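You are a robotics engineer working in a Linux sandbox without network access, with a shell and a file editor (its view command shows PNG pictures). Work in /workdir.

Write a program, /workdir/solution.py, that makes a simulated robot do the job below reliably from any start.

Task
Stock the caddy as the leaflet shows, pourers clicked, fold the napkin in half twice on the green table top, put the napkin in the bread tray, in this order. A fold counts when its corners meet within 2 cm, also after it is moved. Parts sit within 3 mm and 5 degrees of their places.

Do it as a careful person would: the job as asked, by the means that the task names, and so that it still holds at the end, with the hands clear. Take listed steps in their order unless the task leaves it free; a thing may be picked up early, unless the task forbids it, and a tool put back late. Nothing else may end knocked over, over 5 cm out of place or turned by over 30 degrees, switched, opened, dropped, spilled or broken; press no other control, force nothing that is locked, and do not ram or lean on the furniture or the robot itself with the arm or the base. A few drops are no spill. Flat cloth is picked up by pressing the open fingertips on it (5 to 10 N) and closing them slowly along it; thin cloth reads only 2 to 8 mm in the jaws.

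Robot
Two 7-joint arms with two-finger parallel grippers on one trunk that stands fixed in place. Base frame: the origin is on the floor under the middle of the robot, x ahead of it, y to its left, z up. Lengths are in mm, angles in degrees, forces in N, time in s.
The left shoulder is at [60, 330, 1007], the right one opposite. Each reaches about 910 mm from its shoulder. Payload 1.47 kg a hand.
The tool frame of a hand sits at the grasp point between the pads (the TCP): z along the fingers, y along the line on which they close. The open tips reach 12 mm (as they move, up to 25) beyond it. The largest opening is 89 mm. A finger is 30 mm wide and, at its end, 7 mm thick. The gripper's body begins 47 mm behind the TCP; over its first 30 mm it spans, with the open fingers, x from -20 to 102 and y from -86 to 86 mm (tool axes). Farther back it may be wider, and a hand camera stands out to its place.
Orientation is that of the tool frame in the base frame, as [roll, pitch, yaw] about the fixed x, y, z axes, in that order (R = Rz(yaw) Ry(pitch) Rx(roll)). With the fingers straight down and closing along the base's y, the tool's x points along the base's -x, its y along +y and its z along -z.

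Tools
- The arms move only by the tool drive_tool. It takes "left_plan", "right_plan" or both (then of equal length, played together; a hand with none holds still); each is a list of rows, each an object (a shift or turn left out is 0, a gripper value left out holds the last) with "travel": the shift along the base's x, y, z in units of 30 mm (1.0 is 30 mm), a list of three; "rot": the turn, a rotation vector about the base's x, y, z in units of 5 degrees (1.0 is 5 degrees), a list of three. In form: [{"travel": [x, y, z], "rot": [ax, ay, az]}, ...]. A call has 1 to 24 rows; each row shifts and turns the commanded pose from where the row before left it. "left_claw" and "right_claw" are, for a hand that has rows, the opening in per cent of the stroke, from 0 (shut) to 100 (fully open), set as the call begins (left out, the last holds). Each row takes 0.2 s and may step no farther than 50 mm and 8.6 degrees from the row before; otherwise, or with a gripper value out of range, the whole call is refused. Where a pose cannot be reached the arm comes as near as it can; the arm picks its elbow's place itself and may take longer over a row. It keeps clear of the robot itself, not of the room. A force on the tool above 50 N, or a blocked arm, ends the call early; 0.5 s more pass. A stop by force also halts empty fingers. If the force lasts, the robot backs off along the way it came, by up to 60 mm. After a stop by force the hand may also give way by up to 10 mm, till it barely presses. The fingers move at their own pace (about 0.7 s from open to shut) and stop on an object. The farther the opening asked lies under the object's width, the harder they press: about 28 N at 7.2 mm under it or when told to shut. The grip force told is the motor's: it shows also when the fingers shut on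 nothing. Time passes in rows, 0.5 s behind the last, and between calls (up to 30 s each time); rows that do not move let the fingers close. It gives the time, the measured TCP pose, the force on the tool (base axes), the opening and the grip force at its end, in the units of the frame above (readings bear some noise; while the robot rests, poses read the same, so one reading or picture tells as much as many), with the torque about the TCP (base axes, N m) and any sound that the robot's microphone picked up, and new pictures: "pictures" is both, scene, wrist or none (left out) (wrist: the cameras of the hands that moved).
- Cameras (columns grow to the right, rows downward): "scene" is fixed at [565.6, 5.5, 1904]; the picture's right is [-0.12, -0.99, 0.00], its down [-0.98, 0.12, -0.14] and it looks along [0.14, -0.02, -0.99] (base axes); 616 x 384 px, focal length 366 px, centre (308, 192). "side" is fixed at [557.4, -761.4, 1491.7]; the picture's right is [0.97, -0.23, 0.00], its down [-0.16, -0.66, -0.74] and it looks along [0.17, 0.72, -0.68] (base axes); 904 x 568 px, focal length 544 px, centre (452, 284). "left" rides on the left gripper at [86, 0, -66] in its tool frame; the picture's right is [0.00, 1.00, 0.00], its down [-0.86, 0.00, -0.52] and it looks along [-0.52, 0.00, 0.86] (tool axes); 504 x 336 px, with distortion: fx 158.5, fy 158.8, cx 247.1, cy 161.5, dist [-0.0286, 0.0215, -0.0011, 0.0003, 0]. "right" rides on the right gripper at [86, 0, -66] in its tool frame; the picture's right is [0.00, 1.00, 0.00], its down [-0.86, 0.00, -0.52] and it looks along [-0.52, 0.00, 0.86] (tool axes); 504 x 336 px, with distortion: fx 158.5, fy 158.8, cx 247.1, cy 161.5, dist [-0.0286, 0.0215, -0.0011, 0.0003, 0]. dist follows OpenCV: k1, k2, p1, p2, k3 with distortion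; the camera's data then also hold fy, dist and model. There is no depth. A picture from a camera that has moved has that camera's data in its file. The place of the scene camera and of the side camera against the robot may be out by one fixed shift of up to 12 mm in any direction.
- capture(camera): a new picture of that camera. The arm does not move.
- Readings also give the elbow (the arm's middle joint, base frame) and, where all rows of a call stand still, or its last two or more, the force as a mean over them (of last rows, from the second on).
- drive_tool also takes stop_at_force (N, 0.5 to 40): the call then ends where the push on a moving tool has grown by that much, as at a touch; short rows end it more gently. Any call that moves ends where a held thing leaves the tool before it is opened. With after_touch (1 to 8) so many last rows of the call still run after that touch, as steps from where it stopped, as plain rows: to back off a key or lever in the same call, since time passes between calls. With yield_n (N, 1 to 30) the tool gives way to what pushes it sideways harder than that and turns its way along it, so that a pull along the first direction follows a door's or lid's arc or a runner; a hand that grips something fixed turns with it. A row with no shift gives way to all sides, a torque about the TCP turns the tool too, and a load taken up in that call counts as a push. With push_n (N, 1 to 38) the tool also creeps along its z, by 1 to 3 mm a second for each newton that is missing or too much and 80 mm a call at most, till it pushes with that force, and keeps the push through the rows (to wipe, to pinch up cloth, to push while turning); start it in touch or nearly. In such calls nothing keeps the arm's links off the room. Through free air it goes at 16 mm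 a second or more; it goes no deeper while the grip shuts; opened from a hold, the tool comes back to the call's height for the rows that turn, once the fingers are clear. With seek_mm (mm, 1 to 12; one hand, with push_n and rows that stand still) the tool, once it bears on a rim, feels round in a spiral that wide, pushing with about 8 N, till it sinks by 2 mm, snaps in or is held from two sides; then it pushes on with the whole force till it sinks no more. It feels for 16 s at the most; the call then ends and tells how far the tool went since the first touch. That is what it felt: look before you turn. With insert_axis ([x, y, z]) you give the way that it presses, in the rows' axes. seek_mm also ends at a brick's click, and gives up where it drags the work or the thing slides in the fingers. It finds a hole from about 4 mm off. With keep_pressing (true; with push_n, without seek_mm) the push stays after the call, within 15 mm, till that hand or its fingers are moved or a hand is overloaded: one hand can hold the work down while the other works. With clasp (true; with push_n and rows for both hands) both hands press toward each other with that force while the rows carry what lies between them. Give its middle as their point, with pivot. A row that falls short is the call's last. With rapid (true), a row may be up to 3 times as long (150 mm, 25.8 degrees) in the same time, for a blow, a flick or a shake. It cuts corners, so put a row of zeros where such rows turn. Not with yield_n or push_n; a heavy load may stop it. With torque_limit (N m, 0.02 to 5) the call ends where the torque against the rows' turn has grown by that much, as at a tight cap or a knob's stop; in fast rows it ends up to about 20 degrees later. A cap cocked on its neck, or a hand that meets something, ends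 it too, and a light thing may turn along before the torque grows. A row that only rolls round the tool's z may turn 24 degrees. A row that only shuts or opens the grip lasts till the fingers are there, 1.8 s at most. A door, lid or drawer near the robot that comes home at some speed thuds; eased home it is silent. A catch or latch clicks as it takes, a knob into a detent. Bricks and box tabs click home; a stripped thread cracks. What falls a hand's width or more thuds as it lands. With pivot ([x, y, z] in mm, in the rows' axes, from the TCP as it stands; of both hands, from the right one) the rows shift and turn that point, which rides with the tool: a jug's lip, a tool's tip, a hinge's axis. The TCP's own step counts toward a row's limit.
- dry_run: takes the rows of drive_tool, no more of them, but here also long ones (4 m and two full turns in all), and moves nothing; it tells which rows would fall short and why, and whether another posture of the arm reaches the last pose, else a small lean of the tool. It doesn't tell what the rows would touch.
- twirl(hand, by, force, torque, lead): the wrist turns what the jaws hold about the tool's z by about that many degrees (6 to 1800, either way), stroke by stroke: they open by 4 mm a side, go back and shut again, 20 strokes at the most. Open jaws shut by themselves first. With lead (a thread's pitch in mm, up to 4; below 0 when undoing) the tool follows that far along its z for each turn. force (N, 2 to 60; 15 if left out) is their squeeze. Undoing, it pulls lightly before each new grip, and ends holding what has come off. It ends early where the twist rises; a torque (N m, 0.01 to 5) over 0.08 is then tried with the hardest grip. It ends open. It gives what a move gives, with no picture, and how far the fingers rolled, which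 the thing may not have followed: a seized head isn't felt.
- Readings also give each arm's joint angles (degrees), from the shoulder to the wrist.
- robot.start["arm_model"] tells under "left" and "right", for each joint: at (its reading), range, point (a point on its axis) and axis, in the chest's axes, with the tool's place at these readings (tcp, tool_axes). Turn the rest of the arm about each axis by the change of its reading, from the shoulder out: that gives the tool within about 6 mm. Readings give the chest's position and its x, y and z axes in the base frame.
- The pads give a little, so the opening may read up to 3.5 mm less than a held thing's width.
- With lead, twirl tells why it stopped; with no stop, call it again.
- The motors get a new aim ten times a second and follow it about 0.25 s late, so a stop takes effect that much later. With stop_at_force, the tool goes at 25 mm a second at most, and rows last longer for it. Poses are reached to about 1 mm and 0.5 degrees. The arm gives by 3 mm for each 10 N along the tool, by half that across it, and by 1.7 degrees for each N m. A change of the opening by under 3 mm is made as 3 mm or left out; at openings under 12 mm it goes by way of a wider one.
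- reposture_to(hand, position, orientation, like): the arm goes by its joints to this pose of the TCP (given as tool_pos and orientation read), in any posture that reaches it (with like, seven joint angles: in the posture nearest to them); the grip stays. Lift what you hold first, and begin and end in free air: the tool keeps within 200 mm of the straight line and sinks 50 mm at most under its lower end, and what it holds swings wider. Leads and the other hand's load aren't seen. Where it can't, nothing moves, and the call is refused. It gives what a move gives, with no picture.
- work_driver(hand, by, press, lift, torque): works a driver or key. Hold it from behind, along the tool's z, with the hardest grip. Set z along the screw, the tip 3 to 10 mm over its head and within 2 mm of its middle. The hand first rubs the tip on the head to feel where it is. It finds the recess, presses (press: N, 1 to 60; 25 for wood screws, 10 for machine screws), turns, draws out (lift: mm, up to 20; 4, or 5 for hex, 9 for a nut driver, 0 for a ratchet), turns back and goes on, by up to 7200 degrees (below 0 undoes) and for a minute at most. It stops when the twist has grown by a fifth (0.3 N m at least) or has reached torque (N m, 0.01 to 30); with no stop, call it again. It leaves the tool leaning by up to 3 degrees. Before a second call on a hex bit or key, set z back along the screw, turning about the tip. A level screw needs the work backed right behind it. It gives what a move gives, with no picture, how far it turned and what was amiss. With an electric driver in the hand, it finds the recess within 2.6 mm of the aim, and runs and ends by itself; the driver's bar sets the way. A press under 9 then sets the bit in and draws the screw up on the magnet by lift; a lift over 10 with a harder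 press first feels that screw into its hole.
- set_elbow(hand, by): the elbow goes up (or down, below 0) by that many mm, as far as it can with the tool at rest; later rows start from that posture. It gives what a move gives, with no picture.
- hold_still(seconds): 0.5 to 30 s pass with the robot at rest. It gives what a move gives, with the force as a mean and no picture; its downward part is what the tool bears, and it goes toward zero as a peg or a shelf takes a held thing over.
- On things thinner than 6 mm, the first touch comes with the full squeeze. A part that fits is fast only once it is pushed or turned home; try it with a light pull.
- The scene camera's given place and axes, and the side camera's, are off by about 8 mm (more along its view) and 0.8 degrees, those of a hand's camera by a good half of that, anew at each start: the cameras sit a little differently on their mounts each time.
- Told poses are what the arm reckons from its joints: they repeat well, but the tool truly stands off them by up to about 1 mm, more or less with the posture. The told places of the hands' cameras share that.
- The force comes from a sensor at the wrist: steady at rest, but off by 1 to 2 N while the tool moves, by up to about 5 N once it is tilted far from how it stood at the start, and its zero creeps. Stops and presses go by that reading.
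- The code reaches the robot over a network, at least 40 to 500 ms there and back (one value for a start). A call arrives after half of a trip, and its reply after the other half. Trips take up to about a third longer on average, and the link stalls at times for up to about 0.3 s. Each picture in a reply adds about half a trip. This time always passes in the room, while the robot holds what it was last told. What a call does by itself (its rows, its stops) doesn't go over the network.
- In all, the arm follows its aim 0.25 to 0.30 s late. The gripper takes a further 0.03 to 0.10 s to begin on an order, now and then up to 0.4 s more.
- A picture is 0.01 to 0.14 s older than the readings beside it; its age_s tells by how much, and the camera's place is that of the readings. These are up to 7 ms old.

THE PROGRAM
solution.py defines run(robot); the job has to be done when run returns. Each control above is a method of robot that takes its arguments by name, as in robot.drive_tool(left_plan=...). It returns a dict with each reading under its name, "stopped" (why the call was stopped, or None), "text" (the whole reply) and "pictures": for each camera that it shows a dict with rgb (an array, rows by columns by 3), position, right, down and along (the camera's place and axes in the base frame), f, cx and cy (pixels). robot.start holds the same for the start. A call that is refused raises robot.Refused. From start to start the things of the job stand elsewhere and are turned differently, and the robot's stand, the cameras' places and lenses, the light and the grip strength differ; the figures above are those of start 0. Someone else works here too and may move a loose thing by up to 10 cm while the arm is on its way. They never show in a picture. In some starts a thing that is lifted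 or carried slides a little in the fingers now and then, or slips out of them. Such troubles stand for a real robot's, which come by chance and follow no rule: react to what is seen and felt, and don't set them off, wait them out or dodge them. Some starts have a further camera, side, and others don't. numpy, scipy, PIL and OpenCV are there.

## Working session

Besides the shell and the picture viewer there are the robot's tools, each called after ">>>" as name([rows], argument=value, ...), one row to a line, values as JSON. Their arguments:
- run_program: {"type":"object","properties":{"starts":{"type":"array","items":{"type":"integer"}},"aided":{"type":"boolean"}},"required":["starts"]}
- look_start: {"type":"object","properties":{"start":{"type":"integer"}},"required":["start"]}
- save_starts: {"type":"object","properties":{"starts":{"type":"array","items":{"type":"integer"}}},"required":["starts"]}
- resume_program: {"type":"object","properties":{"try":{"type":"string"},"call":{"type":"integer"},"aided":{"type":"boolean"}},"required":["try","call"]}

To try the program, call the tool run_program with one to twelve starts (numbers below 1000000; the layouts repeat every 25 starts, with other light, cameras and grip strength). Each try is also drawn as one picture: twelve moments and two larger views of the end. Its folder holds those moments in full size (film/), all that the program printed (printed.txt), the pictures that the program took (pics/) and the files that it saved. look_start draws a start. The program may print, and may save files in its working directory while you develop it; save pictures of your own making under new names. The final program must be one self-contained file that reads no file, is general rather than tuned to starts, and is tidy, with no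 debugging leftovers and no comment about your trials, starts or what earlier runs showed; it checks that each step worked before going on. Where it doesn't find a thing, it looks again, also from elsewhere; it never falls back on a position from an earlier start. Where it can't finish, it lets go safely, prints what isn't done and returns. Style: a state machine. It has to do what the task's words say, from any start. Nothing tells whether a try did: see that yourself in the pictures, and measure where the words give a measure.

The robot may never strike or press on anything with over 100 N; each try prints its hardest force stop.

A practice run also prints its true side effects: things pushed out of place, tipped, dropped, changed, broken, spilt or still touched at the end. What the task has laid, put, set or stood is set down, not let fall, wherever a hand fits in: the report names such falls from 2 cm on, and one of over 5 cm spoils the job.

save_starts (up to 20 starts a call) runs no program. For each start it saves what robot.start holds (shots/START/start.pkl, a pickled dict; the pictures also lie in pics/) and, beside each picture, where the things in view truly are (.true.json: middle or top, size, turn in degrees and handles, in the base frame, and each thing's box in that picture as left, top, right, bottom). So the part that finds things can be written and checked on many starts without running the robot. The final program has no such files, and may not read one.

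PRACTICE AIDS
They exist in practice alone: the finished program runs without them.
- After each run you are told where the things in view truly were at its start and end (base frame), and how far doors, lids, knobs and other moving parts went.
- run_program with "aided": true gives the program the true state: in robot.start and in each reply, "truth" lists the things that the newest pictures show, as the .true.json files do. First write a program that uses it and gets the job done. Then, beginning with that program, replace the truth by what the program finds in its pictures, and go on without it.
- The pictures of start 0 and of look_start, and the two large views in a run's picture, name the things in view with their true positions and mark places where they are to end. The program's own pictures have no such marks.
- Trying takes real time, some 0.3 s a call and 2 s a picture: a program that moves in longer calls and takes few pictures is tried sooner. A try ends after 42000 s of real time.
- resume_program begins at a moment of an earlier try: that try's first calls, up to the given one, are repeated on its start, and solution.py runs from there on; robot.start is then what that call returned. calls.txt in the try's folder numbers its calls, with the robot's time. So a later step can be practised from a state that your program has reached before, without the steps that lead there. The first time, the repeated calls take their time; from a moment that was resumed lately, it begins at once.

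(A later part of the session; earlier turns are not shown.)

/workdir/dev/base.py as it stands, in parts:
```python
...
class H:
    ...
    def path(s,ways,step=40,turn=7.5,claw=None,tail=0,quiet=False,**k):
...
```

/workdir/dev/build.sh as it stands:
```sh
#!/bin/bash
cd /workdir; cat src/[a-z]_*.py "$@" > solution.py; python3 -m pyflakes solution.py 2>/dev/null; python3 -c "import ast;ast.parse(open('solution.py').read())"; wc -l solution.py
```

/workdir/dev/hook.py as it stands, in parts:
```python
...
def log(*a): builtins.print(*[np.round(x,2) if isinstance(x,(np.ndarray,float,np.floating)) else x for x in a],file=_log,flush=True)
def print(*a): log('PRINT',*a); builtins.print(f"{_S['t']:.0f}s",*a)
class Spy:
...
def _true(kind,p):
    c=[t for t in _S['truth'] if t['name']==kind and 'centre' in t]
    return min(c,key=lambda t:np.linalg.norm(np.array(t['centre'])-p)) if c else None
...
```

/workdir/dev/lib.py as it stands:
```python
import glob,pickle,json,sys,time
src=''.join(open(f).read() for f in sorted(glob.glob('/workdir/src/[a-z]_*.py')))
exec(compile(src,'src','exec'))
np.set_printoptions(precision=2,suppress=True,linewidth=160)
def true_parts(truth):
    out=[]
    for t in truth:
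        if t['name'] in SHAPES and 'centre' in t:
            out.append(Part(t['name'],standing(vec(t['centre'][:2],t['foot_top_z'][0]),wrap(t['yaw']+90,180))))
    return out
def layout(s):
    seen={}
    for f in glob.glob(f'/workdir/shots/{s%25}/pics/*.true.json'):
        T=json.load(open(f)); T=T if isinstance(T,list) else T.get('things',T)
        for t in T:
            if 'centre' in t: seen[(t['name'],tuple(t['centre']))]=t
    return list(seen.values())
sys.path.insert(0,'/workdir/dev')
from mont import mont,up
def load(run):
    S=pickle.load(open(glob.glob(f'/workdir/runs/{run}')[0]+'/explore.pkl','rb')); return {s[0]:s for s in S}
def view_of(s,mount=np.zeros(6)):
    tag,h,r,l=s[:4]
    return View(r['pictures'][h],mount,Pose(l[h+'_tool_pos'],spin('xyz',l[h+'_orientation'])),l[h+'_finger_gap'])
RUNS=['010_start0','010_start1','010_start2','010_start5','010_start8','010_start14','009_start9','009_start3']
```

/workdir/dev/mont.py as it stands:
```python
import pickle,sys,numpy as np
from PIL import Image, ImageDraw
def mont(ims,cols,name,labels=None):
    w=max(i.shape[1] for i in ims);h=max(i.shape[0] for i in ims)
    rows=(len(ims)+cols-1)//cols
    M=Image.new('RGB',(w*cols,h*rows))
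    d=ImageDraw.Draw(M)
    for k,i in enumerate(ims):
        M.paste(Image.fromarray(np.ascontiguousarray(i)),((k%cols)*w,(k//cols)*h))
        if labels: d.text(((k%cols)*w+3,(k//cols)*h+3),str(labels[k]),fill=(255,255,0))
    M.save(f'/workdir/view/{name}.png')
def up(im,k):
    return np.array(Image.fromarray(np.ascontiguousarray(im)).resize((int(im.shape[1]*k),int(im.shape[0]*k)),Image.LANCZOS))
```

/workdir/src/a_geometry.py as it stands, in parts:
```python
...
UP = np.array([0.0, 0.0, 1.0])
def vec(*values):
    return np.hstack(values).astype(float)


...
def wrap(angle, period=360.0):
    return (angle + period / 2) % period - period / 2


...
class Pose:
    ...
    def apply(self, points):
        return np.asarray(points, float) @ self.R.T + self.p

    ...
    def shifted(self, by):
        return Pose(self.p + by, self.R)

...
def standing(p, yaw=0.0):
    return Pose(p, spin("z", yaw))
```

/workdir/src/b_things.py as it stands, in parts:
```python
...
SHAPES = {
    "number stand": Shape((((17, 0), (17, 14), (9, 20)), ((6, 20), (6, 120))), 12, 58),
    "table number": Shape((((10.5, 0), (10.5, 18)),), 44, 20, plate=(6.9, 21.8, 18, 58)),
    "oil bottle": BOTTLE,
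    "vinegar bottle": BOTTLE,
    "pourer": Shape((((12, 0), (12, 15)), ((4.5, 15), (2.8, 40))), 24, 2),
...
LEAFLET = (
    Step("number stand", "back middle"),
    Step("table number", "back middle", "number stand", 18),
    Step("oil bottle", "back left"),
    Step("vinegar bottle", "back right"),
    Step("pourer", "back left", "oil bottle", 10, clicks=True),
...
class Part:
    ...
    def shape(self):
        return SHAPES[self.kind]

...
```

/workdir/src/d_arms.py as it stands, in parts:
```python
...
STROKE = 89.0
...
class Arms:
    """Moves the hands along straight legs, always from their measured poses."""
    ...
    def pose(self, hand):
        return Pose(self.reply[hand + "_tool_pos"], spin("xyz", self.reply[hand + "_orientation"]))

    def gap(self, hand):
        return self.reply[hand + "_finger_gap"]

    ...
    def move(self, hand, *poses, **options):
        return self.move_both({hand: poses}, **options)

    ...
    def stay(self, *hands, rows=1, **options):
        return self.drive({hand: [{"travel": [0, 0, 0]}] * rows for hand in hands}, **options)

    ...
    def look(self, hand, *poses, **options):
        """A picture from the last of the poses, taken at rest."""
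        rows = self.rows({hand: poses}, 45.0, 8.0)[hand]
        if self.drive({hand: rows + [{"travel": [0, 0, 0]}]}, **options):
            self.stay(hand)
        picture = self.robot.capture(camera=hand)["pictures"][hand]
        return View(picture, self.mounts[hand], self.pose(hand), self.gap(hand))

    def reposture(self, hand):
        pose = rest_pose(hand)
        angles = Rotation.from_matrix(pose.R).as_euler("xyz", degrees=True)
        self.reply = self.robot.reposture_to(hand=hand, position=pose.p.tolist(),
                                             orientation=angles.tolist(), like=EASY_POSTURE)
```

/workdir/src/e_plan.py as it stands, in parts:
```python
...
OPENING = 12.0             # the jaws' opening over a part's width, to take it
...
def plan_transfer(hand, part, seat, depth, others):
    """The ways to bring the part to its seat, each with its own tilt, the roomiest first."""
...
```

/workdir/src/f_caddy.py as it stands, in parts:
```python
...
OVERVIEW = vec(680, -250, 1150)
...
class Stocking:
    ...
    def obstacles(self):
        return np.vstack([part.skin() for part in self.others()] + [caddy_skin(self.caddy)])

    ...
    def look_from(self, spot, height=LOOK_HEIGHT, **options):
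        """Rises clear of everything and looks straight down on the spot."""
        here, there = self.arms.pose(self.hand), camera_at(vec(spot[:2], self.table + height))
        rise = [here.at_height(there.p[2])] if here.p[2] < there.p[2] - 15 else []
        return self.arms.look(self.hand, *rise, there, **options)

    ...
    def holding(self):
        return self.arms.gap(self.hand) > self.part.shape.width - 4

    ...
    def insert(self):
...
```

View /workdir/view/a.png

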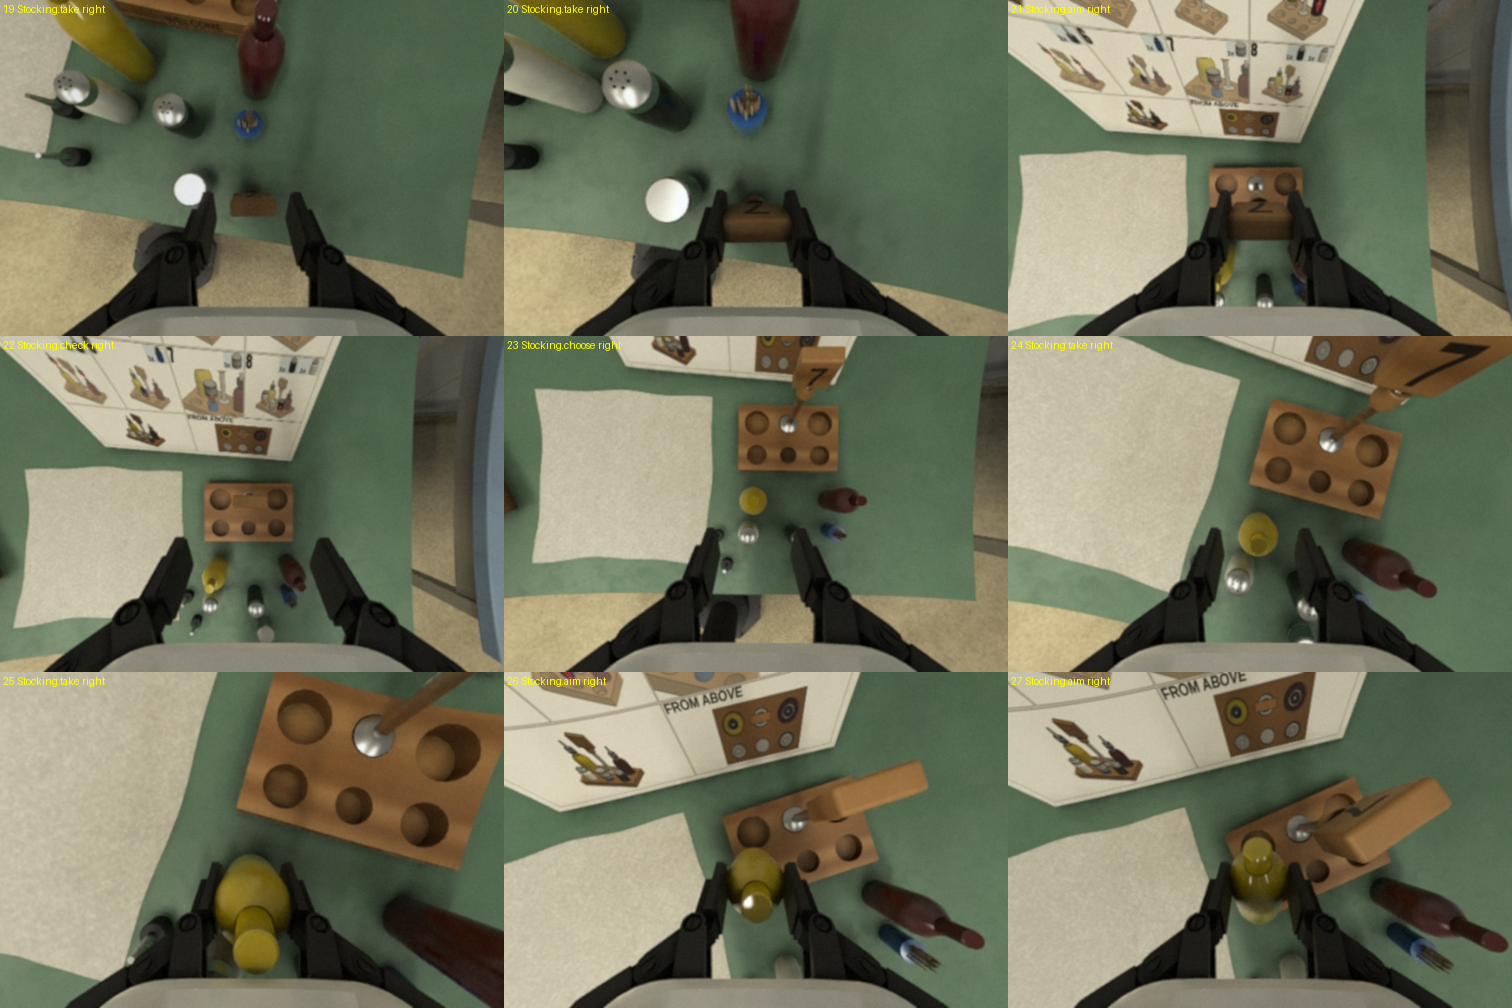

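```bash
cd /workdir; cat > /tmp/t5.py <<'E'
import sys; sys.path.insert(0,'dev')
from lib import *
S=pickle.load(open('runs/011_start6/explore.pkl','rb'))
ims=[];lab=[]
for i,s in enumerate(S):
    if 'aim' in s[0]:
        for k in (i-1,i):
            ims.append(up(S[k][2]['pictures']['right']['rgb'][150:320,170:330],1.85)); lab.append(S[k][0])
mont(ims,5,'a',lab)
E
python3 /tmp/t5.py
```

```text
(no output)
```

View /workdir/view/a.png

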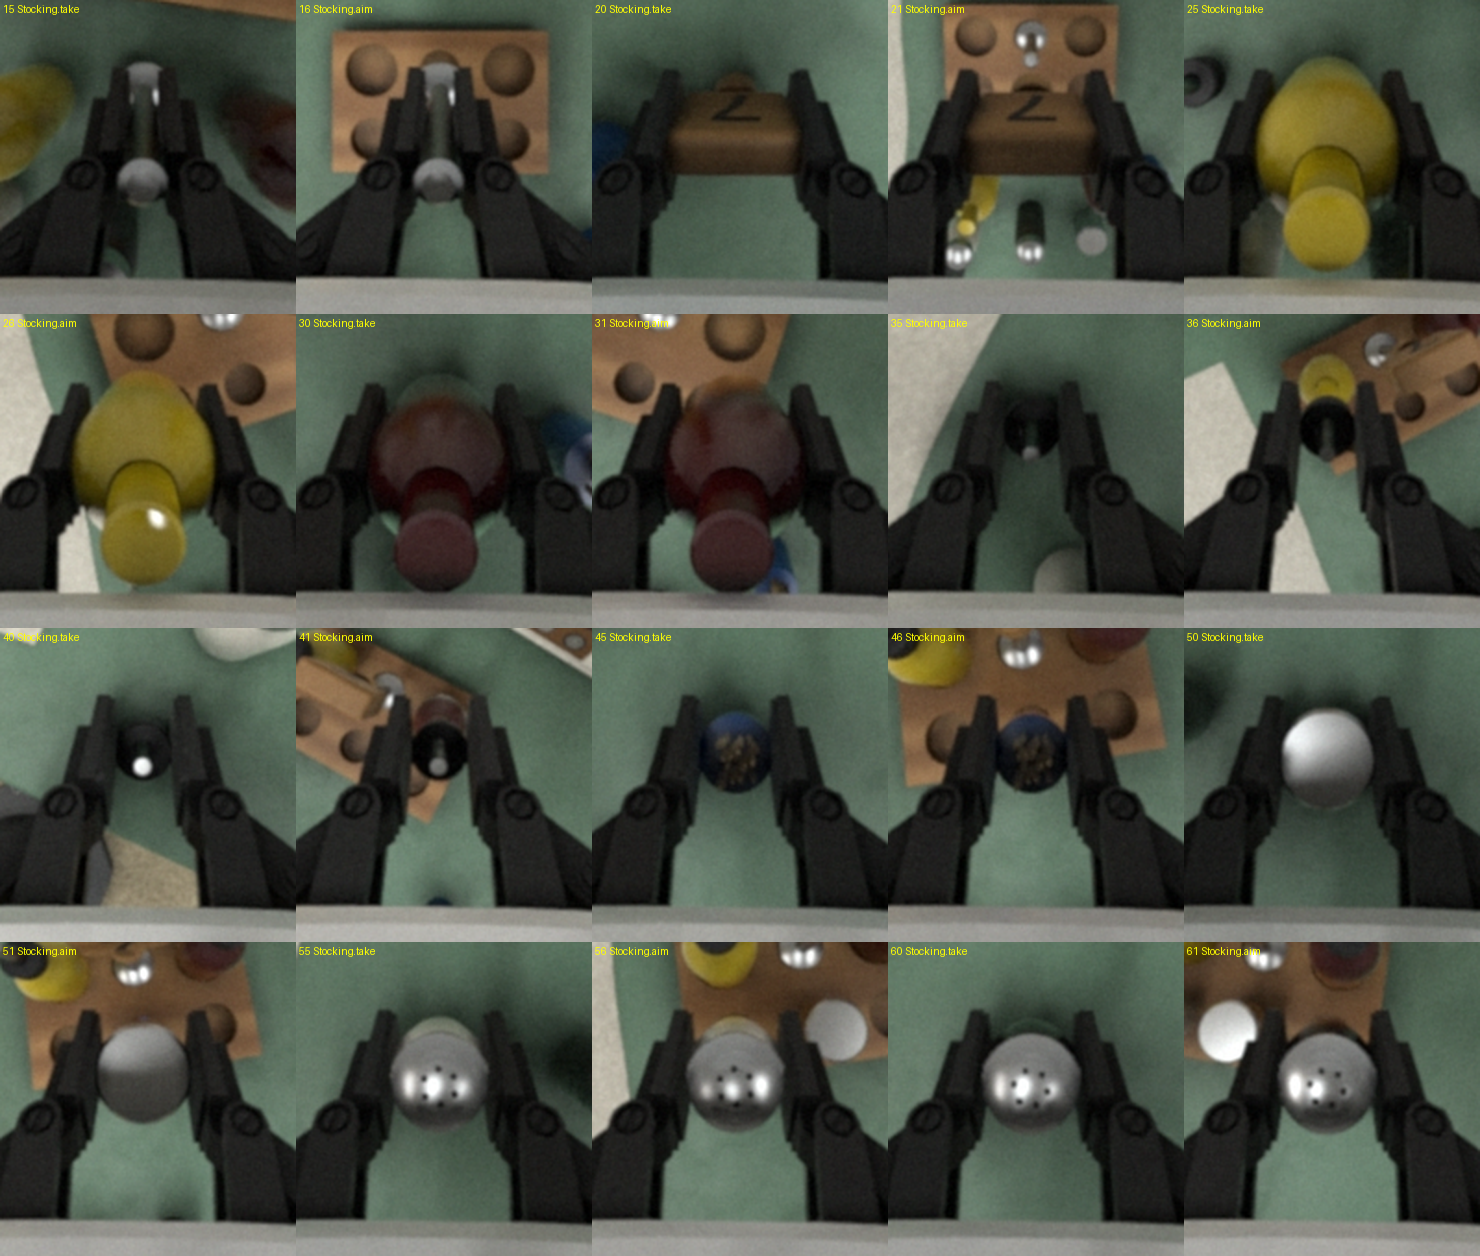

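```bash
cd /workdir; cat > dev/e6.py <<'E'

# lift / carry / set-down experiment (aided)
class Lifts(Stocking):
    def calibrate_left(s): return s.choose
    def find_parts(s):
        s.steps.pop(0); return s.choose if s.steps else None
    def choose(s):
        s.look_from(OVERVIEW, 410, gap=STROKE)
        off=s.caddy.p-[810,-225,762]
        T=[t for t in _S['truth'] if t['name'] in SHAPES and 'centre' in t]
        now={(t['name'],tuple(t['centre'])) for t in T}
        old=getattr(s,'old',now); s.old=now
        for n,c in now:
            d=min([np.linalg.norm(np.subtract(c,c2)) for n2,c2 in old if n2==n],default=0)
            if d>12: log('MOVED',n,c,d)
        s.parts=[Part(t['name'],standing(vec(t['centre'][:2],740)+off,wrap(t['yaw']+90,180))) for t in T if t['tilt']<5]
        ch=[p for p in s.parts if p.kind==s.step.kind]
        if not ch: return s.find_parts
        s.part=ch[len(s.steps)%len(ch)]
        s.plan=plan_transfer(s.hand,s.part,standing(vec(700,-50,900)),10,s.obstacles())[0]
        if s.plan.room<1: return s.find_parts
        s.look_from(s.part.pose.p,gap=s.part.shape.width+OPENING)
        return s.take
    def carry(s):
        A=s.arms; P=A.pose(s.hand); ref=[None]
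        def rep(tag):
            if tag!='shut': A.look(s.hand)
            mid=(A.pose(s.hand)@s.held).apply(s.part.shape.height/2*UP); t=_true(s.part.kind,mid)
            if t:
                d=t['centre']-mid
                if ref[0] is None: ref[0]=d
                d=d-ref[0]; bad=np.linalg.norm(d)>2.5 or t['tilt']>1
                log('SLID' if bad else 'ok',s.part.kind,tag,d,'tilt',t['tilt'],'gap',A.gap(s.hand),'t',_S['t'])
            else: log('SLID unseen',s.part.kind,tag,A.gap(s.hand))
        rep('shut')
        side=vec(-10,-60,0)
        for tag,poses,step in (('lift',[P.shifted(24*UP)],8),('up',[P.shifted(150*UP)],35),('side',[P.shifted(150*UP+side),P.shifted(150*UP)],15),('down',[P.shifted(50*UP)],35)):
            if A.move(s.hand,*poses,step=step) or not s.holding():
                rep(tag); log('SLID OUT',s.part.kind,tag); A.stay(s.hand,gap=s.part.shape.width+OPENING); return s.find_parts
            rep(tag)
        A.move(s.hand,P.shifted(-3*UP),step=8,stop_at_force=5); rep('set')
        A.stay(s.hand,gap=s.part.shape.width+OPENING)
        return s.find_parts
def run(robot):
    r=Spy(robot)
    try:
        arms=Arms(r); s=Lifts(arms,None); s.steps=[LEAFLET[i] for i in (2,8,1,4,0,7,3,6)]; arms.reposture('left'); arms.reposture('right')
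        st=s.calibrate_right
        while st: st=st()
    except Exception: log(traceback.format_exc()); builtins.print('CRASH',traceback.format_exc()[-300:])
    pickle.dump(_S['shots'],open('explore.pkl','wb'))
E
dev/build.sh dev/hook.py dev/e6.py
```

```text
1198 solution.py
```

>>> run_program(starts=[11,36,61,13,16,17,18,19,21,22], aided=true)

```text
start 11: the program ran to its end; ended at 305 s after 207 calls; force stops 0; side effects: none; picture: runs/012_start11/film.png
truly, at the start (base frame, mm): oil bottle middle [690.0, -159.0, 790.0], turned -90.0 degrees; number stand middle [699.0, -227.0, 800.0], turned -63.0 degrees; vinegar bottle middle [693.0, -313.0, 790.0], turned -90.0 degrees; salt shaker middle [631.0, -151.0, 772.0], turned -102.0 degrees; toothpick pot middle [631.0, -311.0, 767.0], turned -120.0 degrees; pepper shaker middle [626.0, -239.0, 772.0], turned -87.0 degrees; toothpick cover middle [552.0, -262.0, 756.0], turned -89.0 degrees; table number middle [550.0, -330.0, 769.0], turned -80.0 degrees; pourer middle [620.0, -89.0, 760.0], turned -96.0 degrees; pourer middle [562.0, -108.0, 760.0], turned -123.0 degrees; napkin middle [735.0, 99.0, 740.0], its own corners [[561.0, 279.0, 741.0], [559.0, -65.0, 741.0], [900.0, -73.0, 741.0], [903.0, 270.0, 741.0]], 100% lying open; green table top top [925.0, 100.0, 740.0], turned -90.0 degrees; bread tray top [729.0, 456.0, 746.0], turned -66.0 degrees
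truly, at the end (base frame, mm): oil bottle middle [690.0, -159.0, 790.0], turned -90.0 degrees; number stand middle [700.0, -227.0, 800.0], turned -63.0 degrees; vinegar bottle middle [693.0, -314.0, 790.0], turned -90.0 degrees; salt shaker middle [632.0, -150.0, 772.0], turned -102.0 degrees; toothpick pot middle [632.0, -312.0, 768.0], turned -120.0 degrees; pepper shaker middle [626.0, -239.0, 772.0], turned -87.0 degrees; toothpick cover middle [551.0, -263.0, 756.0], turned -89.0 degrees; table number middle [550.0, -331.0, 769.0], turned -80.0 degrees; pourer middle [620.0, -89.0, 760.0], turned -96.0 degrees; pourer middle [562.0, -109.0, 760.0], turned -121.0 degrees; napkin middle [735.0, 99.0, 740.0], its own corners [[561.0, 279.0, 741.0], [559.0, -65.0, 741.0], [900.0, -73.0, 741.0], [903.0, 270.0, 741.0]], 100% lying open; green table top top [925.0, 100.0, 740.0], turned -90.0 degrees; bread tray top [729.0, 456.0, 746.0], turned -66.0 degrees; cruet caddy middle [810.0, -225.0, 751.0], turned -90.0 degrees; bread tray middle [729.0, 456.0, 757.0], turned -66.0 degrees; leaflet middle [1036.0, -119.0, 873.0], turned -94.0 degrees
32s The table number is not where it was.

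start 36: the program ran to its end; ended at 254 s after 207 calls; force stops 0; side effects: none; picture: runs/012_start36/film.png
truly, at the start (base frame, mm): oil bottle middle [690.0, -159.0, 790.0], turned -90.0 degrees; number stand middle [699.0, -227.0, 800.0], turned -63.0 degrees; vinegar bottle middle [693.0, -313.0, 790.0], turned -90.0 degrees; salt shaker middle [631.0, -151.0, 772.0], turned -102.0 degrees; toothpick pot middle [631.0, -311.0, 767.0], turned -120.0 degrees; pepper shaker middle [626.0, -239.0, 772.0], turned -87.0 degrees; toothpick cover middle [552.0, -262.0, 756.0], turned -89.0 degrees; table number middle [550.0, -330.0, 769.0], turned -80.0 degrees; pourer middle [620.0, -89.0, 760.0], turned -96.0 degrees; pourer middle [562.0, -108.0, 760.0], turned -123.0 degrees; napkin middle [735.0, 99.0, 740.0], its own corners [[561.0, 279.0, 741.0], [559.0, -65.0, 741.0], [900.0, -73.0, 741.0], [903.0, 270.0, 741.0]], 100% lying open; green table top top [925.0, 100.0, 740.0], turned -90.0 degrees; bread tray top [729.0, 456.0, 746.0], turned -66.0 degrees; cruet caddy middle [810.0, -225.0, 751.0], turned -90.0 degrees
truly, at the end (base frame, mm): oil bottle middle [691.0, -161.0, 790.0], turned -91.0 degrees; number stand middle [700.0, -228.0, 800.0], turned -63.0 degrees; vinegar bottle middle [694.0, -314.0, 790.0], turned -91.0 degrees; salt shaker middle [632.0, -151.0, 772.0], turned -102.0 degrees; toothpick pot middle [632.0, -313.0, 768.0], turned -121.0 degrees; pepper shaker middle [626.0, -239.0, 772.0], turned -87.0 degrees; toothpick cover middle [552.0, -262.0, 756.0], turned -89.0 degrees; table number middle [550.0, -332.0, 769.0], turned -80.0 degrees; pourer middle [620.0, -89.0, 760.0], turned -96.0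 degrees; pourer middle [564.0, -110.0, 760.0], turned -123.0 degrees; napkin middle [735.0, 99.0, 740.0], its own corners [[561.0, 279.0, 741.0], [559.0, -65.0, 741.0], [900.0, -73.0, 741.0], [903.0, 270.0, 741.0]], 100% lying open; green table top top [925.0, 100.0, 740.0], turned -90.0 degrees; bread tray top [729.0, 456.0, 746.0], turned -66.0 degrees; cruet caddy middle [810.0, -225.0, 751.0], turned -90.0 degrees; bread tray middle [729.0, 456.0, 757.0], turned -66.0 degrees; leaflet middle [1036.0, -119.0, 873.0], turned -94.0 degrees
190s The toothpick cover is not where it was.

start 61: the program ran to its end; ended at 204 s after 186 calls; force stops 0; side effects: none; picture: runs/012_start61/film.png
truly, at the start (base frame, mm): oil bottle middle [690.0, -159.0, 790.0], turned -90.0 degrees; number stand middle [699.0, -227.0, 800.0], turned -63.0 degrees; vinegar bottle middle [693.0, -313.0, 790.0], turned -90.0 degrees; salt shaker middle [631.0, -151.0, 772.0], turned -102.0 degrees; toothpick pot middle [631.0, -311.0, 767.0], turned -120.0 degrees; pepper shaker middle [626.0, -239.0, 772.0], turned -87.0 degrees; toothpick cover middle [552.0, -262.0, 756.0], turned -89.0 degrees; table number middle [550.0, -330.0, 769.0], turned -80.0 degrees; pourer middle [620.0, -89.0, 760.0], turned -96.0 degrees; pourer middle [562.0, -108.0, 760.0], turned -123.0 degrees; napkin middle [735.0, 99.0, 740.0], its own corners [[561.0, 279.0, 741.0], [559.0, -65.0, 741.0], [900.0, -73.0, 741.0], [903.0, 270.0, 741.0]], 100% lying open; green table top top [925.0, 100.0, 740.0], turned -90.0 degrees; bread tray top [729.0, 456.0, 746.0], turned -66.0 degrees
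truly, at the end (base frame, mm): oil bottle middle [691.0, -160.0, 790.0], turned -90.0 degrees; number stand middle [699.0, -227.0, 800.0], turned -63.0 degrees; vinegar bottle middle [693.0, -316.0, 790.0], turned -91.0 degrees; salt shaker middle [632.0, -152.0, 772.0], turned -104.0 degrees; toothpick pot middle [631.0, -314.0, 768.0], turned -122.0 degrees; pepper shaker middle [626.0, -239.0, 772.0], turned -87.0 degrees; toothpick cover middle [552.0, -262.0, 756.0], turned -89.0 degrees; table number middle [551.0, -334.0, 769.0], turned -81.0 degrees; pourer middle [620.0, -89.0, 760.0], turned -96.0 degrees; pourer middle [563.0, -109.0, 760.0], turned -123.0 degrees; napkin middle [735.0, 99.0, 740.0], its own corners [[561.0, 279.0, 741.0], [559.0, -65.0, 741.0], [900.0, -73.0, 741.0], [903.0, 270.0, 741.0]], 100% lying open; green table top top [925.0, 100.0, 740.0], turned -90.0 degrees; bread tray top [729.0, 456.0, 746.0], turned -66.0 degrees; cruet caddy middle [810.0, -225.0, 751.0], turned -90.0 degrees; bread tray middle [729.0, 456.0, 757.0], turned -66.0 degrees; leaflet middle [1036.0, -119.0, 873.0], turned -94.0 degrees
139s The toothpick pot is not where it was.
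146s The toothpick cover is not where it was.

start 13: the program ran to its end; ended at 229 s after 207 calls; force stops 0; side effects: none; picture: runs/012_start13/film.png
truly, at the start (base frame, mm): oil bottle middle [700.0, -143.0, 790.0], turned -111.0 degrees; number stand middle [684.0, -271.0, 800.0], turned -73.0 degrees; vinegar bottle middle [765.0, -389.0, 790.0], turned -76.0 degrees; salt shaker middle [609.0, -176.0, 772.0], turned -76.0 degrees; toothpick pot middle [671.0, -409.0, 767.0], turned -113.0 degrees; pepper shaker middle [695.0, -334.0, 772.0], turned -78.0 degrees; toothpick cover middle [621.0, -336.0, 756.0], turned -88.0 degrees; table number middle [597.0, -433.0, 769.0], turned -75.0 degrees; pourer middle [605.0, -88.0, 760.0], turned -118.0 degrees; pourer middle [550.0, -86.0, 760.0], turned -119.0 degrees; napkin middle [735.0, 99.0, 740.0], its own corners [[561.0, 279.0, 741.0], [559.0, -65.0, 741.0], [900.0, -73.0, 741.0], [903.0, 270.0, 741.0]], 100% lying open; green table top top [925.0, 100.0, 740.0], turned -90.0 degrees; bread tray top [677.0, 437.0, 746.0], turned -84.0 degrees
truly, at the end (base frame, mm): oil bottle middle [700.0, -144.0, 790.0], turned -111.0 degrees; number stand middle [683.0, -271.0, 800.0], turned -73.0 degrees; vinegar bottle middle [765.0, -390.0, 790.0], turned -73.0 degrees; salt shaker middle [609.0, -177.0, 772.0], turned -76.0 degrees; toothpick pot middle [673.0, -409.0, 768.0], turned -113.0 degrees; pepper shaker middle [695.0, -334.0, 772.0], turned -78.0 degrees; toothpick cover middle [621.0, -336.0, 756.0], turned -88.0 degrees; table number middle [598.0, -433.0, 769.0], turned -75.0 degrees; pourer middle [605.0, -88.0, 760.0], turned -118.0 degrees; pourer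 middle [551.0, -86.0, 760.0], turned -119.0 degrees; napkin middle [735.0, 99.0, 740.0], its own corners [[561.0, 279.0, 741.0], [559.0, -65.0, 741.0], [900.0, -73.0, 741.0], [903.0, 270.0, 741.0]], 100% lying open; green table top top [925.0, 100.0, 740.0], turned -90.0 degrees; bread tray top [677.0, 437.0, 746.0], turned -84.0 degrees; cruet caddy middle [810.0, -225.0, 751.0], turned -90.0 degrees; bread tray middle [677.0, 437.0, 757.0], turned -84.0 degrees
171s The toothpick cover is not where it was.

start 16: the program ran to its end; ended at 217 s after 207 calls; force stops 0; side effects: none; picture: runs/012_start16/film.png
truly, at the start (base frame, mm): oil bottle middle [696.0, -167.0, 790.0], turned -82.0 degrees; number stand middle [701.0, -303.0, 800.0], turned -102.0 degrees; vinegar bottle middle [702.0, -368.0, 790.0], turned -98.0 degrees; salt shaker middle [700.0, -103.0, 772.0], turned -82.0 degrees; toothpick pot middle [625.0, -230.0, 767.0], turned -74.0 degrees; pepper shaker middle [608.0, -146.0, 772.0], turned -53.0 degrees; toothpick cover middle [637.0, -313.0, 756.0], turned -106.0 degrees; table number middle [573.0, -319.0, 769.0], turned -71.0 degrees; pourer middle [526.0, -80.0, 760.0], turned -85.0 degrees; pourer middle [548.0, -260.0, 760.0], turned -58.0 degrees; napkin middle [735.0, 99.0, 740.0], its own corners [[561.0, 279.0, 741.0], [559.0, -65.0, 741.0], [900.0, -73.0, 741.0], [903.0, 270.0, 741.0]], 100% lying open; green table top top [925.0, 100.0, 740.0], turned -90.0 degrees; bread tray top [754.0, 486.0, 746.0], turned -60.0 degrees
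truly, at the end (base frame, mm): oil bottle middle [696.0, -167.0, 790.0], turned -82.0 degrees; number stand middle [702.0, -303.0, 800.0], turned -102.0 degrees; vinegar bottle middle [702.0, -367.0, 790.0], turned -97.0 degrees; salt shaker middle [700.0, -103.0, 772.0], turned -82.0 degrees; toothpick pot middle [625.0, -231.0, 768.0], turned -74.0 degrees; pepper shaker middle [608.0, -146.0, 772.0], turned -53.0 degrees; toothpick cover middle [638.0, -312.0, 756.0], turned -106.0 degrees; table number middle [580.0, -383.0, 762.0], turned -48.0 degrees; pourer middle [526.0, -80.0, 760.0], turned -85.0 degrees; pourer middle [548.0, -260.0, 760.0], turned -58.0 degrees; napkin middle [735.0, 99.0, 740.0], its own corners [[561.0, 279.0, 741.0], [559.0, -65.0, 741.0], [900.0, -73.0, 741.0], [903.0, 270.0, 741.0]], 100% lying open; green table top top [925.0, 100.0, 740.0], turned -90.0 degrees; bread tray top [754.0, 486.0, 746.0], turned -60.0 degrees; cruet caddy middle [810.0, -225.0, 751.0], turned -90.0 degrees; leaflet middle [1062.0, -175.0, 873.0], turned -87.0 degrees
55s The vinegar bottle is not where it was.

start 17: the program ran to its end; ended at 320 s after 228 calls; force stops 0; side effects: none; picture: runs/012_start17/film.png
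truly, at the start (base frame, mm): oil bottle middle [695.0, -109.0, 790.0], turned -76.0 degrees; number stand middle [706.0, -224.0, 800.0], turned -67.0 degrees; vinegar bottle middle [687.0, -322.0, 790.0], turned -97.0 degrees; salt shaker middle [632.0, -168.0, 772.0], turned -88.0 degrees; toothpick pot middle [614.0, -329.0, 767.0], turned -100.0 degrees; pepper shaker middle [619.0, -238.0, 772.0], turned -94.0 degrees; toothpick cover middle [550.0, -249.0, 756.0], turned -86.0 degrees; table number middle [551.0, -360.0, 769.0], turned -76.0 degrees; pourer middle [625.0, -117.0, 760.0], turned -71.0 degrees; pourer middle [543.0, -99.0, 760.0], turned -125.0 degrees; napkin middle [735.0, 99.0, 740.0], its own corners [[561.0, 279.0, 741.0], [559.0, -65.0, 741.0], [900.0, -73.0, 741.0], [903.0, 270.0, 741.0]], 100% lying open; green table top top [925.0, 100.0, 740.0], turned -90.0 degrees; bread tray top [691.0, 455.0, 746.0], turned -103.0 degrees
truly, at the end (base frame, mm): oil bottle middle [694.0, -105.0, 790.0], turned -76.0 degrees; number stand middle [705.0, -220.0, 800.0], turned -68.0 degrees; vinegar bottle middle [688.0, -318.0, 790.0], turned -98.0 degrees; salt shaker middle [633.0, -164.0, 772.0], turned -89.0 degrees; toothpick pot middle [614.0, -325.0, 768.0], turned -101.0 degrees; pepper shaker middle [619.0, -238.0, 772.0], turned -94.0 degrees; toothpick cover middle [549.0, -246.0, 756.0], turned -86.0 degrees; table number middle [551.0, -357.0, 769.0], turned -76.0 degrees; pourer middle [625.0, -117.0, 760.0], turned -71.0 degrees; pourer middle [542.0, -96.0, 760.0], turned -120.0 degrees; napkin middle [735.0, 99.0, 740.0], its own corners [[561.0, 279.0, 741.0], [559.0, -65.0, 741.0], [900.0, -73.0, 741.0], [903.0, 270.0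, 741.0]], 100% lying open; green table top top [925.0, 100.0, 740.0], turned -90.0 degrees; bread tray top [691.0, 455.0, 746.0], turned -103.0 degrees; cruet caddy middle [810.0, -225.0, 751.0], turned -90.0 degrees; bread tray middle [691.0, 455.0, 757.0], turned -103.0 degrees

start 18: the program ran to its end; ended at 218 s after 207 calls; force stops 0; side effects: none; picture: runs/012_start18/film.png
truly, at the start (base frame, mm): oil bottle middle [679.0, -146.0, 790.0], turned -103.0 degrees; number stand middle [694.0, -293.0, 800.0], turned -74.0 degrees; vinegar bottle middle [738.0, -375.0, 790.0], turned -56.0 degrees; salt shaker middle [608.0, -149.0, 772.0], turned -88.0 degrees; toothpick pot middle [602.0, -289.0, 767.0], turned -90.0 degrees; pepper shaker middle [691.0, -212.0, 772.0], turned -112.0 degrees; toothpick cover middle [669.0, -375.0, 756.0], turned -104.0 degrees; table number middle [675.0, -444.0, 769.0], turned -87.0 degrees; pourer middle [533.0, -68.0, 760.0], turned -66.0 degrees; pourer middle [539.0, -129.0, 760.0], turned -91.0 degrees; napkin middle [735.0, 99.0, 740.0], its own corners [[561.0, 279.0, 741.0], [559.0, -65.0, 741.0], [900.0, -73.0, 741.0], [903.0, 270.0, 741.0]], 100% lying open; green table top top [925.0, 100.0, 740.0], turned -90.0 degrees; bread tray top [742.0, 435.0, 746.0], turned -90.0 degrees; bread tray middle [742.0, 435.0, 757.0], turned -90.0 degrees
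truly, at the end (base frame, mm): oil bottle middle [679.0, -145.0, 790.0], turned -103.0 degrees; number stand middle [695.0, -293.0, 800.0], turned -74.0 degrees; vinegar bottle middle [739.0, -375.0, 790.0], turned -55.0 degrees; salt shaker middle [608.0, -149.0, 772.0], turned -87.0 degrees; toothpick pot middle [603.0, -289.0, 768.0], turned -90.0 degrees; pepper shaker middle [691.0, -212.0, 772.0], turned -112.0 degrees; toothpick cover middle [669.0, -375.0, 756.0], turned -104.0 degrees; table number middle [675.0, -445.0, 769.0], turned -87.0 degrees; pourer middle [533.0, -68.0, 760.0], turned -66.0 degrees; pourer middle [539.0, -131.0, 760.0], turned -92.0 degrees; napkin middle [735.0, 99.0, 740.0], its own corners [[561.0, 279.0, 741.0], [559.0, -65.0, 741.0], [900.0, -73.0, 741.0], [903.0, 270.0, 741.0]], 100% lying open; green table top top [925.0, 100.0, 740.0], turned -90.0 degrees; bread tray top [742.0, 435.0, 746.0], turned -90.0 degrees; cruet caddy middle [810.0, -225.0, 751.0], turned -90.0 degrees; bread tray middle [742.0, 435.0, 757.0], turned -90.0 degrees
163s The salt shaker is not where it was.

start 19: the program ran to its end; ended at 214 s after 207 calls; force stops 0; side effects: none; picture: runs/012_start19/film.png
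truly, at the start (base frame, mm): oil bottle middle [707.0, -167.0, 790.0], turned -91.0 degrees; number stand middle [689.0, -260.0, 800.0], turned -76.0 degrees; vinegar bottle middle [716.0, -377.0, 790.0], turned -94.0 degrees; salt shaker middle [645.0, -97.0, 772.0], turned -64.0 degrees; toothpick pot middle [610.0, -215.0, 767.0], turned -88.0 degrees; pepper shaker middle [673.0, -319.0, 772.0], turned -88.0 degrees; toothpick cover middle [537.0, -256.0, 756.0], turned -93.0 degrees; table number middle [607.0, -357.0, 769.0], turned -92.0 degrees; pourer middle [588.0, -133.0, 760.0], turned -125.0 degrees; pourer middle [602.0, -269.0, 760.0], turned -55.0 degrees; napkin middle [735.0, 99.0, 740.0], its own corners [[561.0, 279.0, 741.0], [559.0, -65.0, 741.0], [900.0, -73.0, 741.0], [903.0, 270.0, 741.0]], 100% lying open; green table top top [925.0, 100.0, 740.0], turned -90.0 degrees; bread tray top [734.0, 463.0, 746.0], turned -76.0 degrees; cruet caddy middle [810.0, -225.0, 751.0], turned -90.0 degrees
truly, at the end (base frame, mm): oil bottle middle [707.0, -168.0, 790.0], turned -91.0 degrees; number stand middle [689.0, -260.0, 800.0], turned -76.0 degrees; vinegar bottle middle [717.0, -377.0, 790.0], turned -94.0 degrees; salt shaker middle [645.0, -95.0, 772.0], turned -64.0 degrees; toothpick pot middle [610.0, -216.0, 768.0], turned -88.0 degrees; pepper shaker middle [673.0, -319.0, 772.0], turned -88.0 degrees; toothpick cover middle [536.0, -255.0, 756.0], turned -94.0 degrees; table number middle [609.0, -358.0, 769.0], turned -92.0 degrees; pourer middle [588.0, -133.0, 760.0], turned -125.0 degrees; pourer middle [539.0, -300.0, 760.0], turned -53.0 degrees; napkin middle [735.0, 99.0, 740.0], its own corners [[561.0, 279.0, 741.0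], [559.0, -65.0, 741.0], [900.0, -73.0, 741.0], [903.0, 270.0, 741.0]], 100% lying open; green table top top [925.0, 100.0, 740.0], turned -90.0 degrees; bread tray top [734.0, 463.0, 746.0], turned -76.0 degrees; cruet caddy middle [810.0, -225.0, 751.0], turned -90.0 degrees; bread tray middle [734.0, 463.0, 757.0], turned -76.0 degrees

start 21: the program ran to its end; ended at 243 s after 228 calls; force stops 0; side effects: none; picture: runs/012_start21/film.png
truly, at the start (base frame, mm): oil bottle middle [677.0, -123.0, 790.0], turned -106.0 degrees; number stand middle [688.0, -194.0, 800.0], turned -112.0 degrees; vinegar bottle middle [676.0, -311.0, 790.0], turned -64.0 degrees; salt shaker middle [608.0, -147.0, 772.0], turned -71.0 degrees; toothpick pot middle [651.0, -396.0, 767.0], turned -113.0 degrees; pepper shaker middle [610.0, -234.0, 772.0], turned -72.0 degrees; toothpick cover middle [594.0, -306.0, 756.0], turned -92.0 degrees; table number middle [580.0, -414.0, 769.0], turned -83.0 degrees; pourer middle [557.0, -84.0, 760.0], turned -78.0 degrees; pourer middle [534.0, -239.0, 760.0], turned -86.0 degrees; napkin middle [735.0, 99.0, 740.0], its own corners [[561.0, 279.0, 741.0], [559.0, -65.0, 741.0], [900.0, -73.0, 741.0], [903.0, 270.0, 741.0]], 100% lying open; green table top top [925.0, 100.0, 740.0], turned -90.0 degrees; bread tray top [697.0, 461.0, 746.0], turned -79.0 degrees; cruet caddy middle [810.0, -225.0, 751.0], turned -90.0 degrees
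truly, at the end (base frame, mm): oil bottle middle [678.0, -124.0, 790.0], turned -106.0 degrees; number stand middle [689.0, -194.0, 800.0], turned -112.0 degrees; vinegar bottle middle [677.0, -311.0, 790.0], turned -64.0 degrees; salt shaker middle [608.0, -147.0, 772.0], turned -71.0 degrees; toothpick pot middle [653.0, -397.0, 768.0], turned -113.0 degrees; pepper shaker middle [610.0, -234.0, 772.0], turned -72.0 degrees; toothpick cover middle [594.0, -308.0, 756.0], turned -93.0 degrees; table number middle [580.0, -414.0, 769.0], turned -83.0 degrees; pourer middle [557.0, -84.0, 760.0], turned -78.0 degrees; pourer middle [534.0, -238.0, 760.0], turned -86.0 degrees; napkin middle [735.0, 99.0, 740.0], its own corners [[561.0, 279.0, 741.0], [559.0, -65.0, 741.0], [900.0, -73.0, 741.0], [903.0, 270.0, 741.0]], 100% lying open; green table top top [925.0, 100.0, 740.0], turned -90.0 degrees; bread tray top [697.0, 461.0, 746.0], turned -79.0 degrees; cruet caddy middle [810.0, -225.0, 751.0], turned -90.0 degrees; bread tray middle [697.0, 461.0, 757.0], turned -79.0 degrees

start 22: the program ran to its end; ended at 238 s after 223 calls; force stops 0; side effects: none; picture: runs/012_start22/film.png
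truly, at the start (base frame, mm): oil bottle middle [679.0, -138.0, 790.0], turned -94.0 degrees; number stand middle [690.0, -244.0, 800.0], turned -118.0 degrees; vinegar bottle middle [701.0, -324.0, 790.0], turned -123.0 degrees; salt shaker middle [602.0, -106.0, 772.0], turned -82.0 degrees; toothpick pot middle [632.0, -295.0, 767.0], turned -98.0 degrees; pepper shaker middle [605.0, -195.0, 772.0], turned -95.0 degrees; toothpick cover middle [580.0, -258.0, 756.0], turned -90.0 degrees; table number middle [596.0, -360.0, 769.0], turned -99.0 degrees; pourer middle [538.0, -15.0, 760.0], turned -65.0 degrees; pourer middle [545.0, -112.0, 760.0], turned -92.0 degrees; napkin middle [735.0, 99.0, 740.0], its own corners [[561.0, 279.0, 741.0], [559.0, -65.0, 741.0], [900.0, -73.0, 741.0], [903.0, 270.0, 741.0]], 100% lying open; green table top top [925.0, 100.0, 740.0], turned -90.0 degrees; bread tray top [686.0, 449.0, 746.0], turned -59.0 degrees
truly, at the end (base frame, mm): oil bottle middle [679.0, -138.0, 790.0], turned -94.0 degrees; number stand middle [690.0, -243.0, 800.0], turned -118.0 degrees; vinegar bottle middle [701.0, -322.0, 790.0], turned -123.0 degrees; salt shaker middle [602.0, -106.0, 772.0], turned -78.0 degrees; toothpick pot middle [632.0, -293.0, 768.0], turned -100.0 degrees; pepper shaker middle [605.0, -195.0, 772.0], turned -95.0 degrees; toothpick cover middle [579.0, -256.0, 756.0], turned -94.0 degrees; table number middle [597.0, -359.0, 769.0], turned -99.0 degrees; pourer middle [538.0, -15.0, 760.0], turned -65.0 degrees; pourer middle [544.0, -112.0, 760.0], turned -92.0 degrees; napkin middle [735.0, 99.0, 740.0], its own corners [[561.0, 279.0, 741.0], [559.0, -65.0, 741.0], [900.0, -73.0, 741.0], [903.0, 270.0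, 741.0]], 100% lying open; green table top top [925.0, 100.0, 740.0], turned -90.0 degrees; bread tray top [686.0, 449.0, 746.0], turned -59.0 degrees; cruet caddy middle [810.0, -225.0, 751.0], turned -90.0 degrees; bread tray middle [686.0, 449.0, 757.0], turned -59.0 degrees
```

```bash
cd /workdir; for d in runs/012_*; do echo == $d $(grep -c '^ok' $d/log.txt); grep -h 'SLID\|MOVED\|thud' $d/log.txt | cut -c1-150; done; grep -n -A32 'take table number' runs/012_start16/log.txt | cut -c1-170
```

```text
== runs/012_start11 39
SLID pourer up [ 0.36 -0.65 -1.9 ] tilt 2 gap 23.5 t 133.7
SLID pourer side [-0.29 -0.52 -1.6 ] tilt 2 gap 23.5 t 138.6
SLID pourer down [-0.5 -0.9 -2.2] tilt 2 gap 23.5 t 142.1
== runs/012_start13 38
SLID vinegar bottle up [ 0.9 -0.1 -5.4] tilt 1 gap 43.7 t 188.9
SLID vinegar bottle side [ 0.7 -0.2 -5.2] tilt 1 gap 43.7 t 192.6
SLID vinegar bottle down [ 0.1 -0.7 -5. ] tilt 1 gap 43.7 t 194.9
SLID vinegar bottle set [ 0.7 -0.7 -5.6] tilt 1 gap 43.7 t 198.9
== runs/012_start16 42
MOVED table number (580.0, -383.0, 762.0) 64.76
== runs/012_start17 48
== runs/012_start18 42
== runs/012_start19 42
MOVED pourer (539.0, -300.0, 760.0) 70.21
== runs/012_start21 48
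== runs/012_start22 38
  #55 63.8 r 1  [603.0, -104.8, 941.6] F [-0.1, -0.5, 0.1] gap 0.0 stopped in row 1 (right hand): the held thing left the tool; the commanded pose is 
SLID salt shaker up [-8.00e-02 -1.49e+00 -1.52e+02] tilt 0 gap 0.0 t 64.6
SLID salt shaker side [ 1.200e-01 -8.900e-01 -1.509e+02] tilt 0 gap 0.0 t 68.2
SLID OUT salt shaker side
SLID toothpick cover side [-2.56  0.22 -2.01] tilt 2 gap 34.9 t 174.0
SLID toothpick cover down [-1.71 -0.01 -0.58] tilt 2 gap 34.9 t 176.4
SLID toothpick cover set [-1.53  0.3  -0.71] tilt 2 gap 34.9 t 180.4
SLID toothpick pot side [-0.69  0.07 -3.9 ] tilt 1 gap 29.1 t 230.8
SLID toothpick pot down [-0.8 -0.1 -3.2] tilt 1 gap 29.1 t 233.1
SLID toothpick pot set [-0.27  0.49 -2.61] tilt 0 gap 29.1 t 237.0
== runs/012_start36 42
== runs/012_start61 34
SLID toothpick pot side [ 0.2   0.13 -3.1 ] tilt 0 gap 29.1 t 196.2
SLID toothpick pot down [ 0.27 -0.15 -3.11] tilt 0 gap 29.1 t 198.4
65:Stocking.take table number Plan(room=np.float64(18.25991863300914), worth=11.103842337483243, tilt=32, pick_heading=19.0, place_heading=0.0, way_out=[array([ 0.,  0., 
66-  #50 62.2 r 7  [571.8, -321.3, 834.3] F [0.0, -0.6, -0.3] gap 56.3  
67-  #51 shot 19 right
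68-    fit table number [ 573.51 -318.79  738.81] moved [-0.24  0.69 -0.  ] yaw 18.21 share 0.94 err [ 0.51  0.21 -1.19] tilt 0 yaw 19.0
69-  #52 63.8 r 4  [571.4, -319.3, 792.1] F [0.6, -0.6, -0.7] gap 56.3  
70-  #53 64.8 r 2 {'stop_at_force': 5} [571.4, -319.3, 786.0] F [-0.1, -0.3, 0.0] gap 56.3  
71-  #54 66.4 r 1  [571.1, -319.6, 786.0] F [0.0, -0.4, -0.1] gap 44.0  
72-  #55 67.2 r 1  [571.1, -319.6, 786.0] F [-0.1, -0.5, -0.2] gap 44.0  
73-  #56 shot 20 right
74-ok table number shut [0. 0. 0.] tilt 0 gap 44.0 t 67.2
75-  #57 68.5 r 3  [570.2, -319.2, 809.2] F [-0.2, -0.8, -1.0] gap 44.0  
76-  #58 69.3 r 1  [570.9, -319.1, 809.5] F [0.1, -0.8, -0.5] gap 44.0  
77-  #59 shot 21 right
78-ok table number lift [-0.8 -0.5  0.5] tilt 0 gap 44.0 t 69.3
79-  #60 70.8 r 4  [570.5, -319.8, 936.3] F [0.0, -0.4, -0.5] gap 44.0  
80-  #61 71.6 r 1  [571.0, -319.6, 936.3] F [0.0, -0.3, -0.6] gap 44.0  
81-  #62 shot 22 right
82-ok table number up [ 0.1  0.  -0.3] tilt 0 gap 44.0 t 71.6
83-  #63 74.3 r 10  [570.9, -320.1, 935.4] F [0.0, -0.7, -0.5] gap 44.0  
84-  #64 75.1 r 1  [570.8, -320.1, 935.4] F [0.0, -0.6, -0.5] gap 44.0  
85-  #65 shot 23 right
86-ok table number side [ 0.3 -0.5  0.6] tilt 0 gap 44.0 t 75.1
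87-  #66 76.4 r 3  [572.2, -319.2, 836.3] F [0.3, -0.5, -0.5] gap 44.0  
88-  #67 77.2 r 1  [572.1, -319.3, 836.3] F [0.1, -0.7, -0.6] gap 44.0  
89-  #68 shot 24 right
90-ok table number down [ 0.  -0.3 -0.3] tilt 0 gap 44.0 t 77.2
91-  #69 80.2 r 7 {'stop_at_force': 5} [570.6, -319.4, 786.1] F [0.3, -0.5, -0.2] gap 44.0 stopped in row 7 (right hand): the force on the tool changed by as much as was 
92-  #70 81.0 r 1  [570.7, -319.3, 786.1] F [0.0, -0.5, -0.2] gap 44.0  
93-  #71 shot 25 right
94-ok table number set [ 0.4 -0.3 -0.1] tilt 0 gap 44.0 t 81.0
95-  #72 82.1 r 1  [570.7, -319.3, 786.1] F [0.3, -0.5, -0.3] gap 55.7  
96-  #73 84.9 r 10  [640.9, -250.1, 1047.8] F [-0.2, -1.0, -0.1] gap 88.8  
97-  #74 shot 26 right
```

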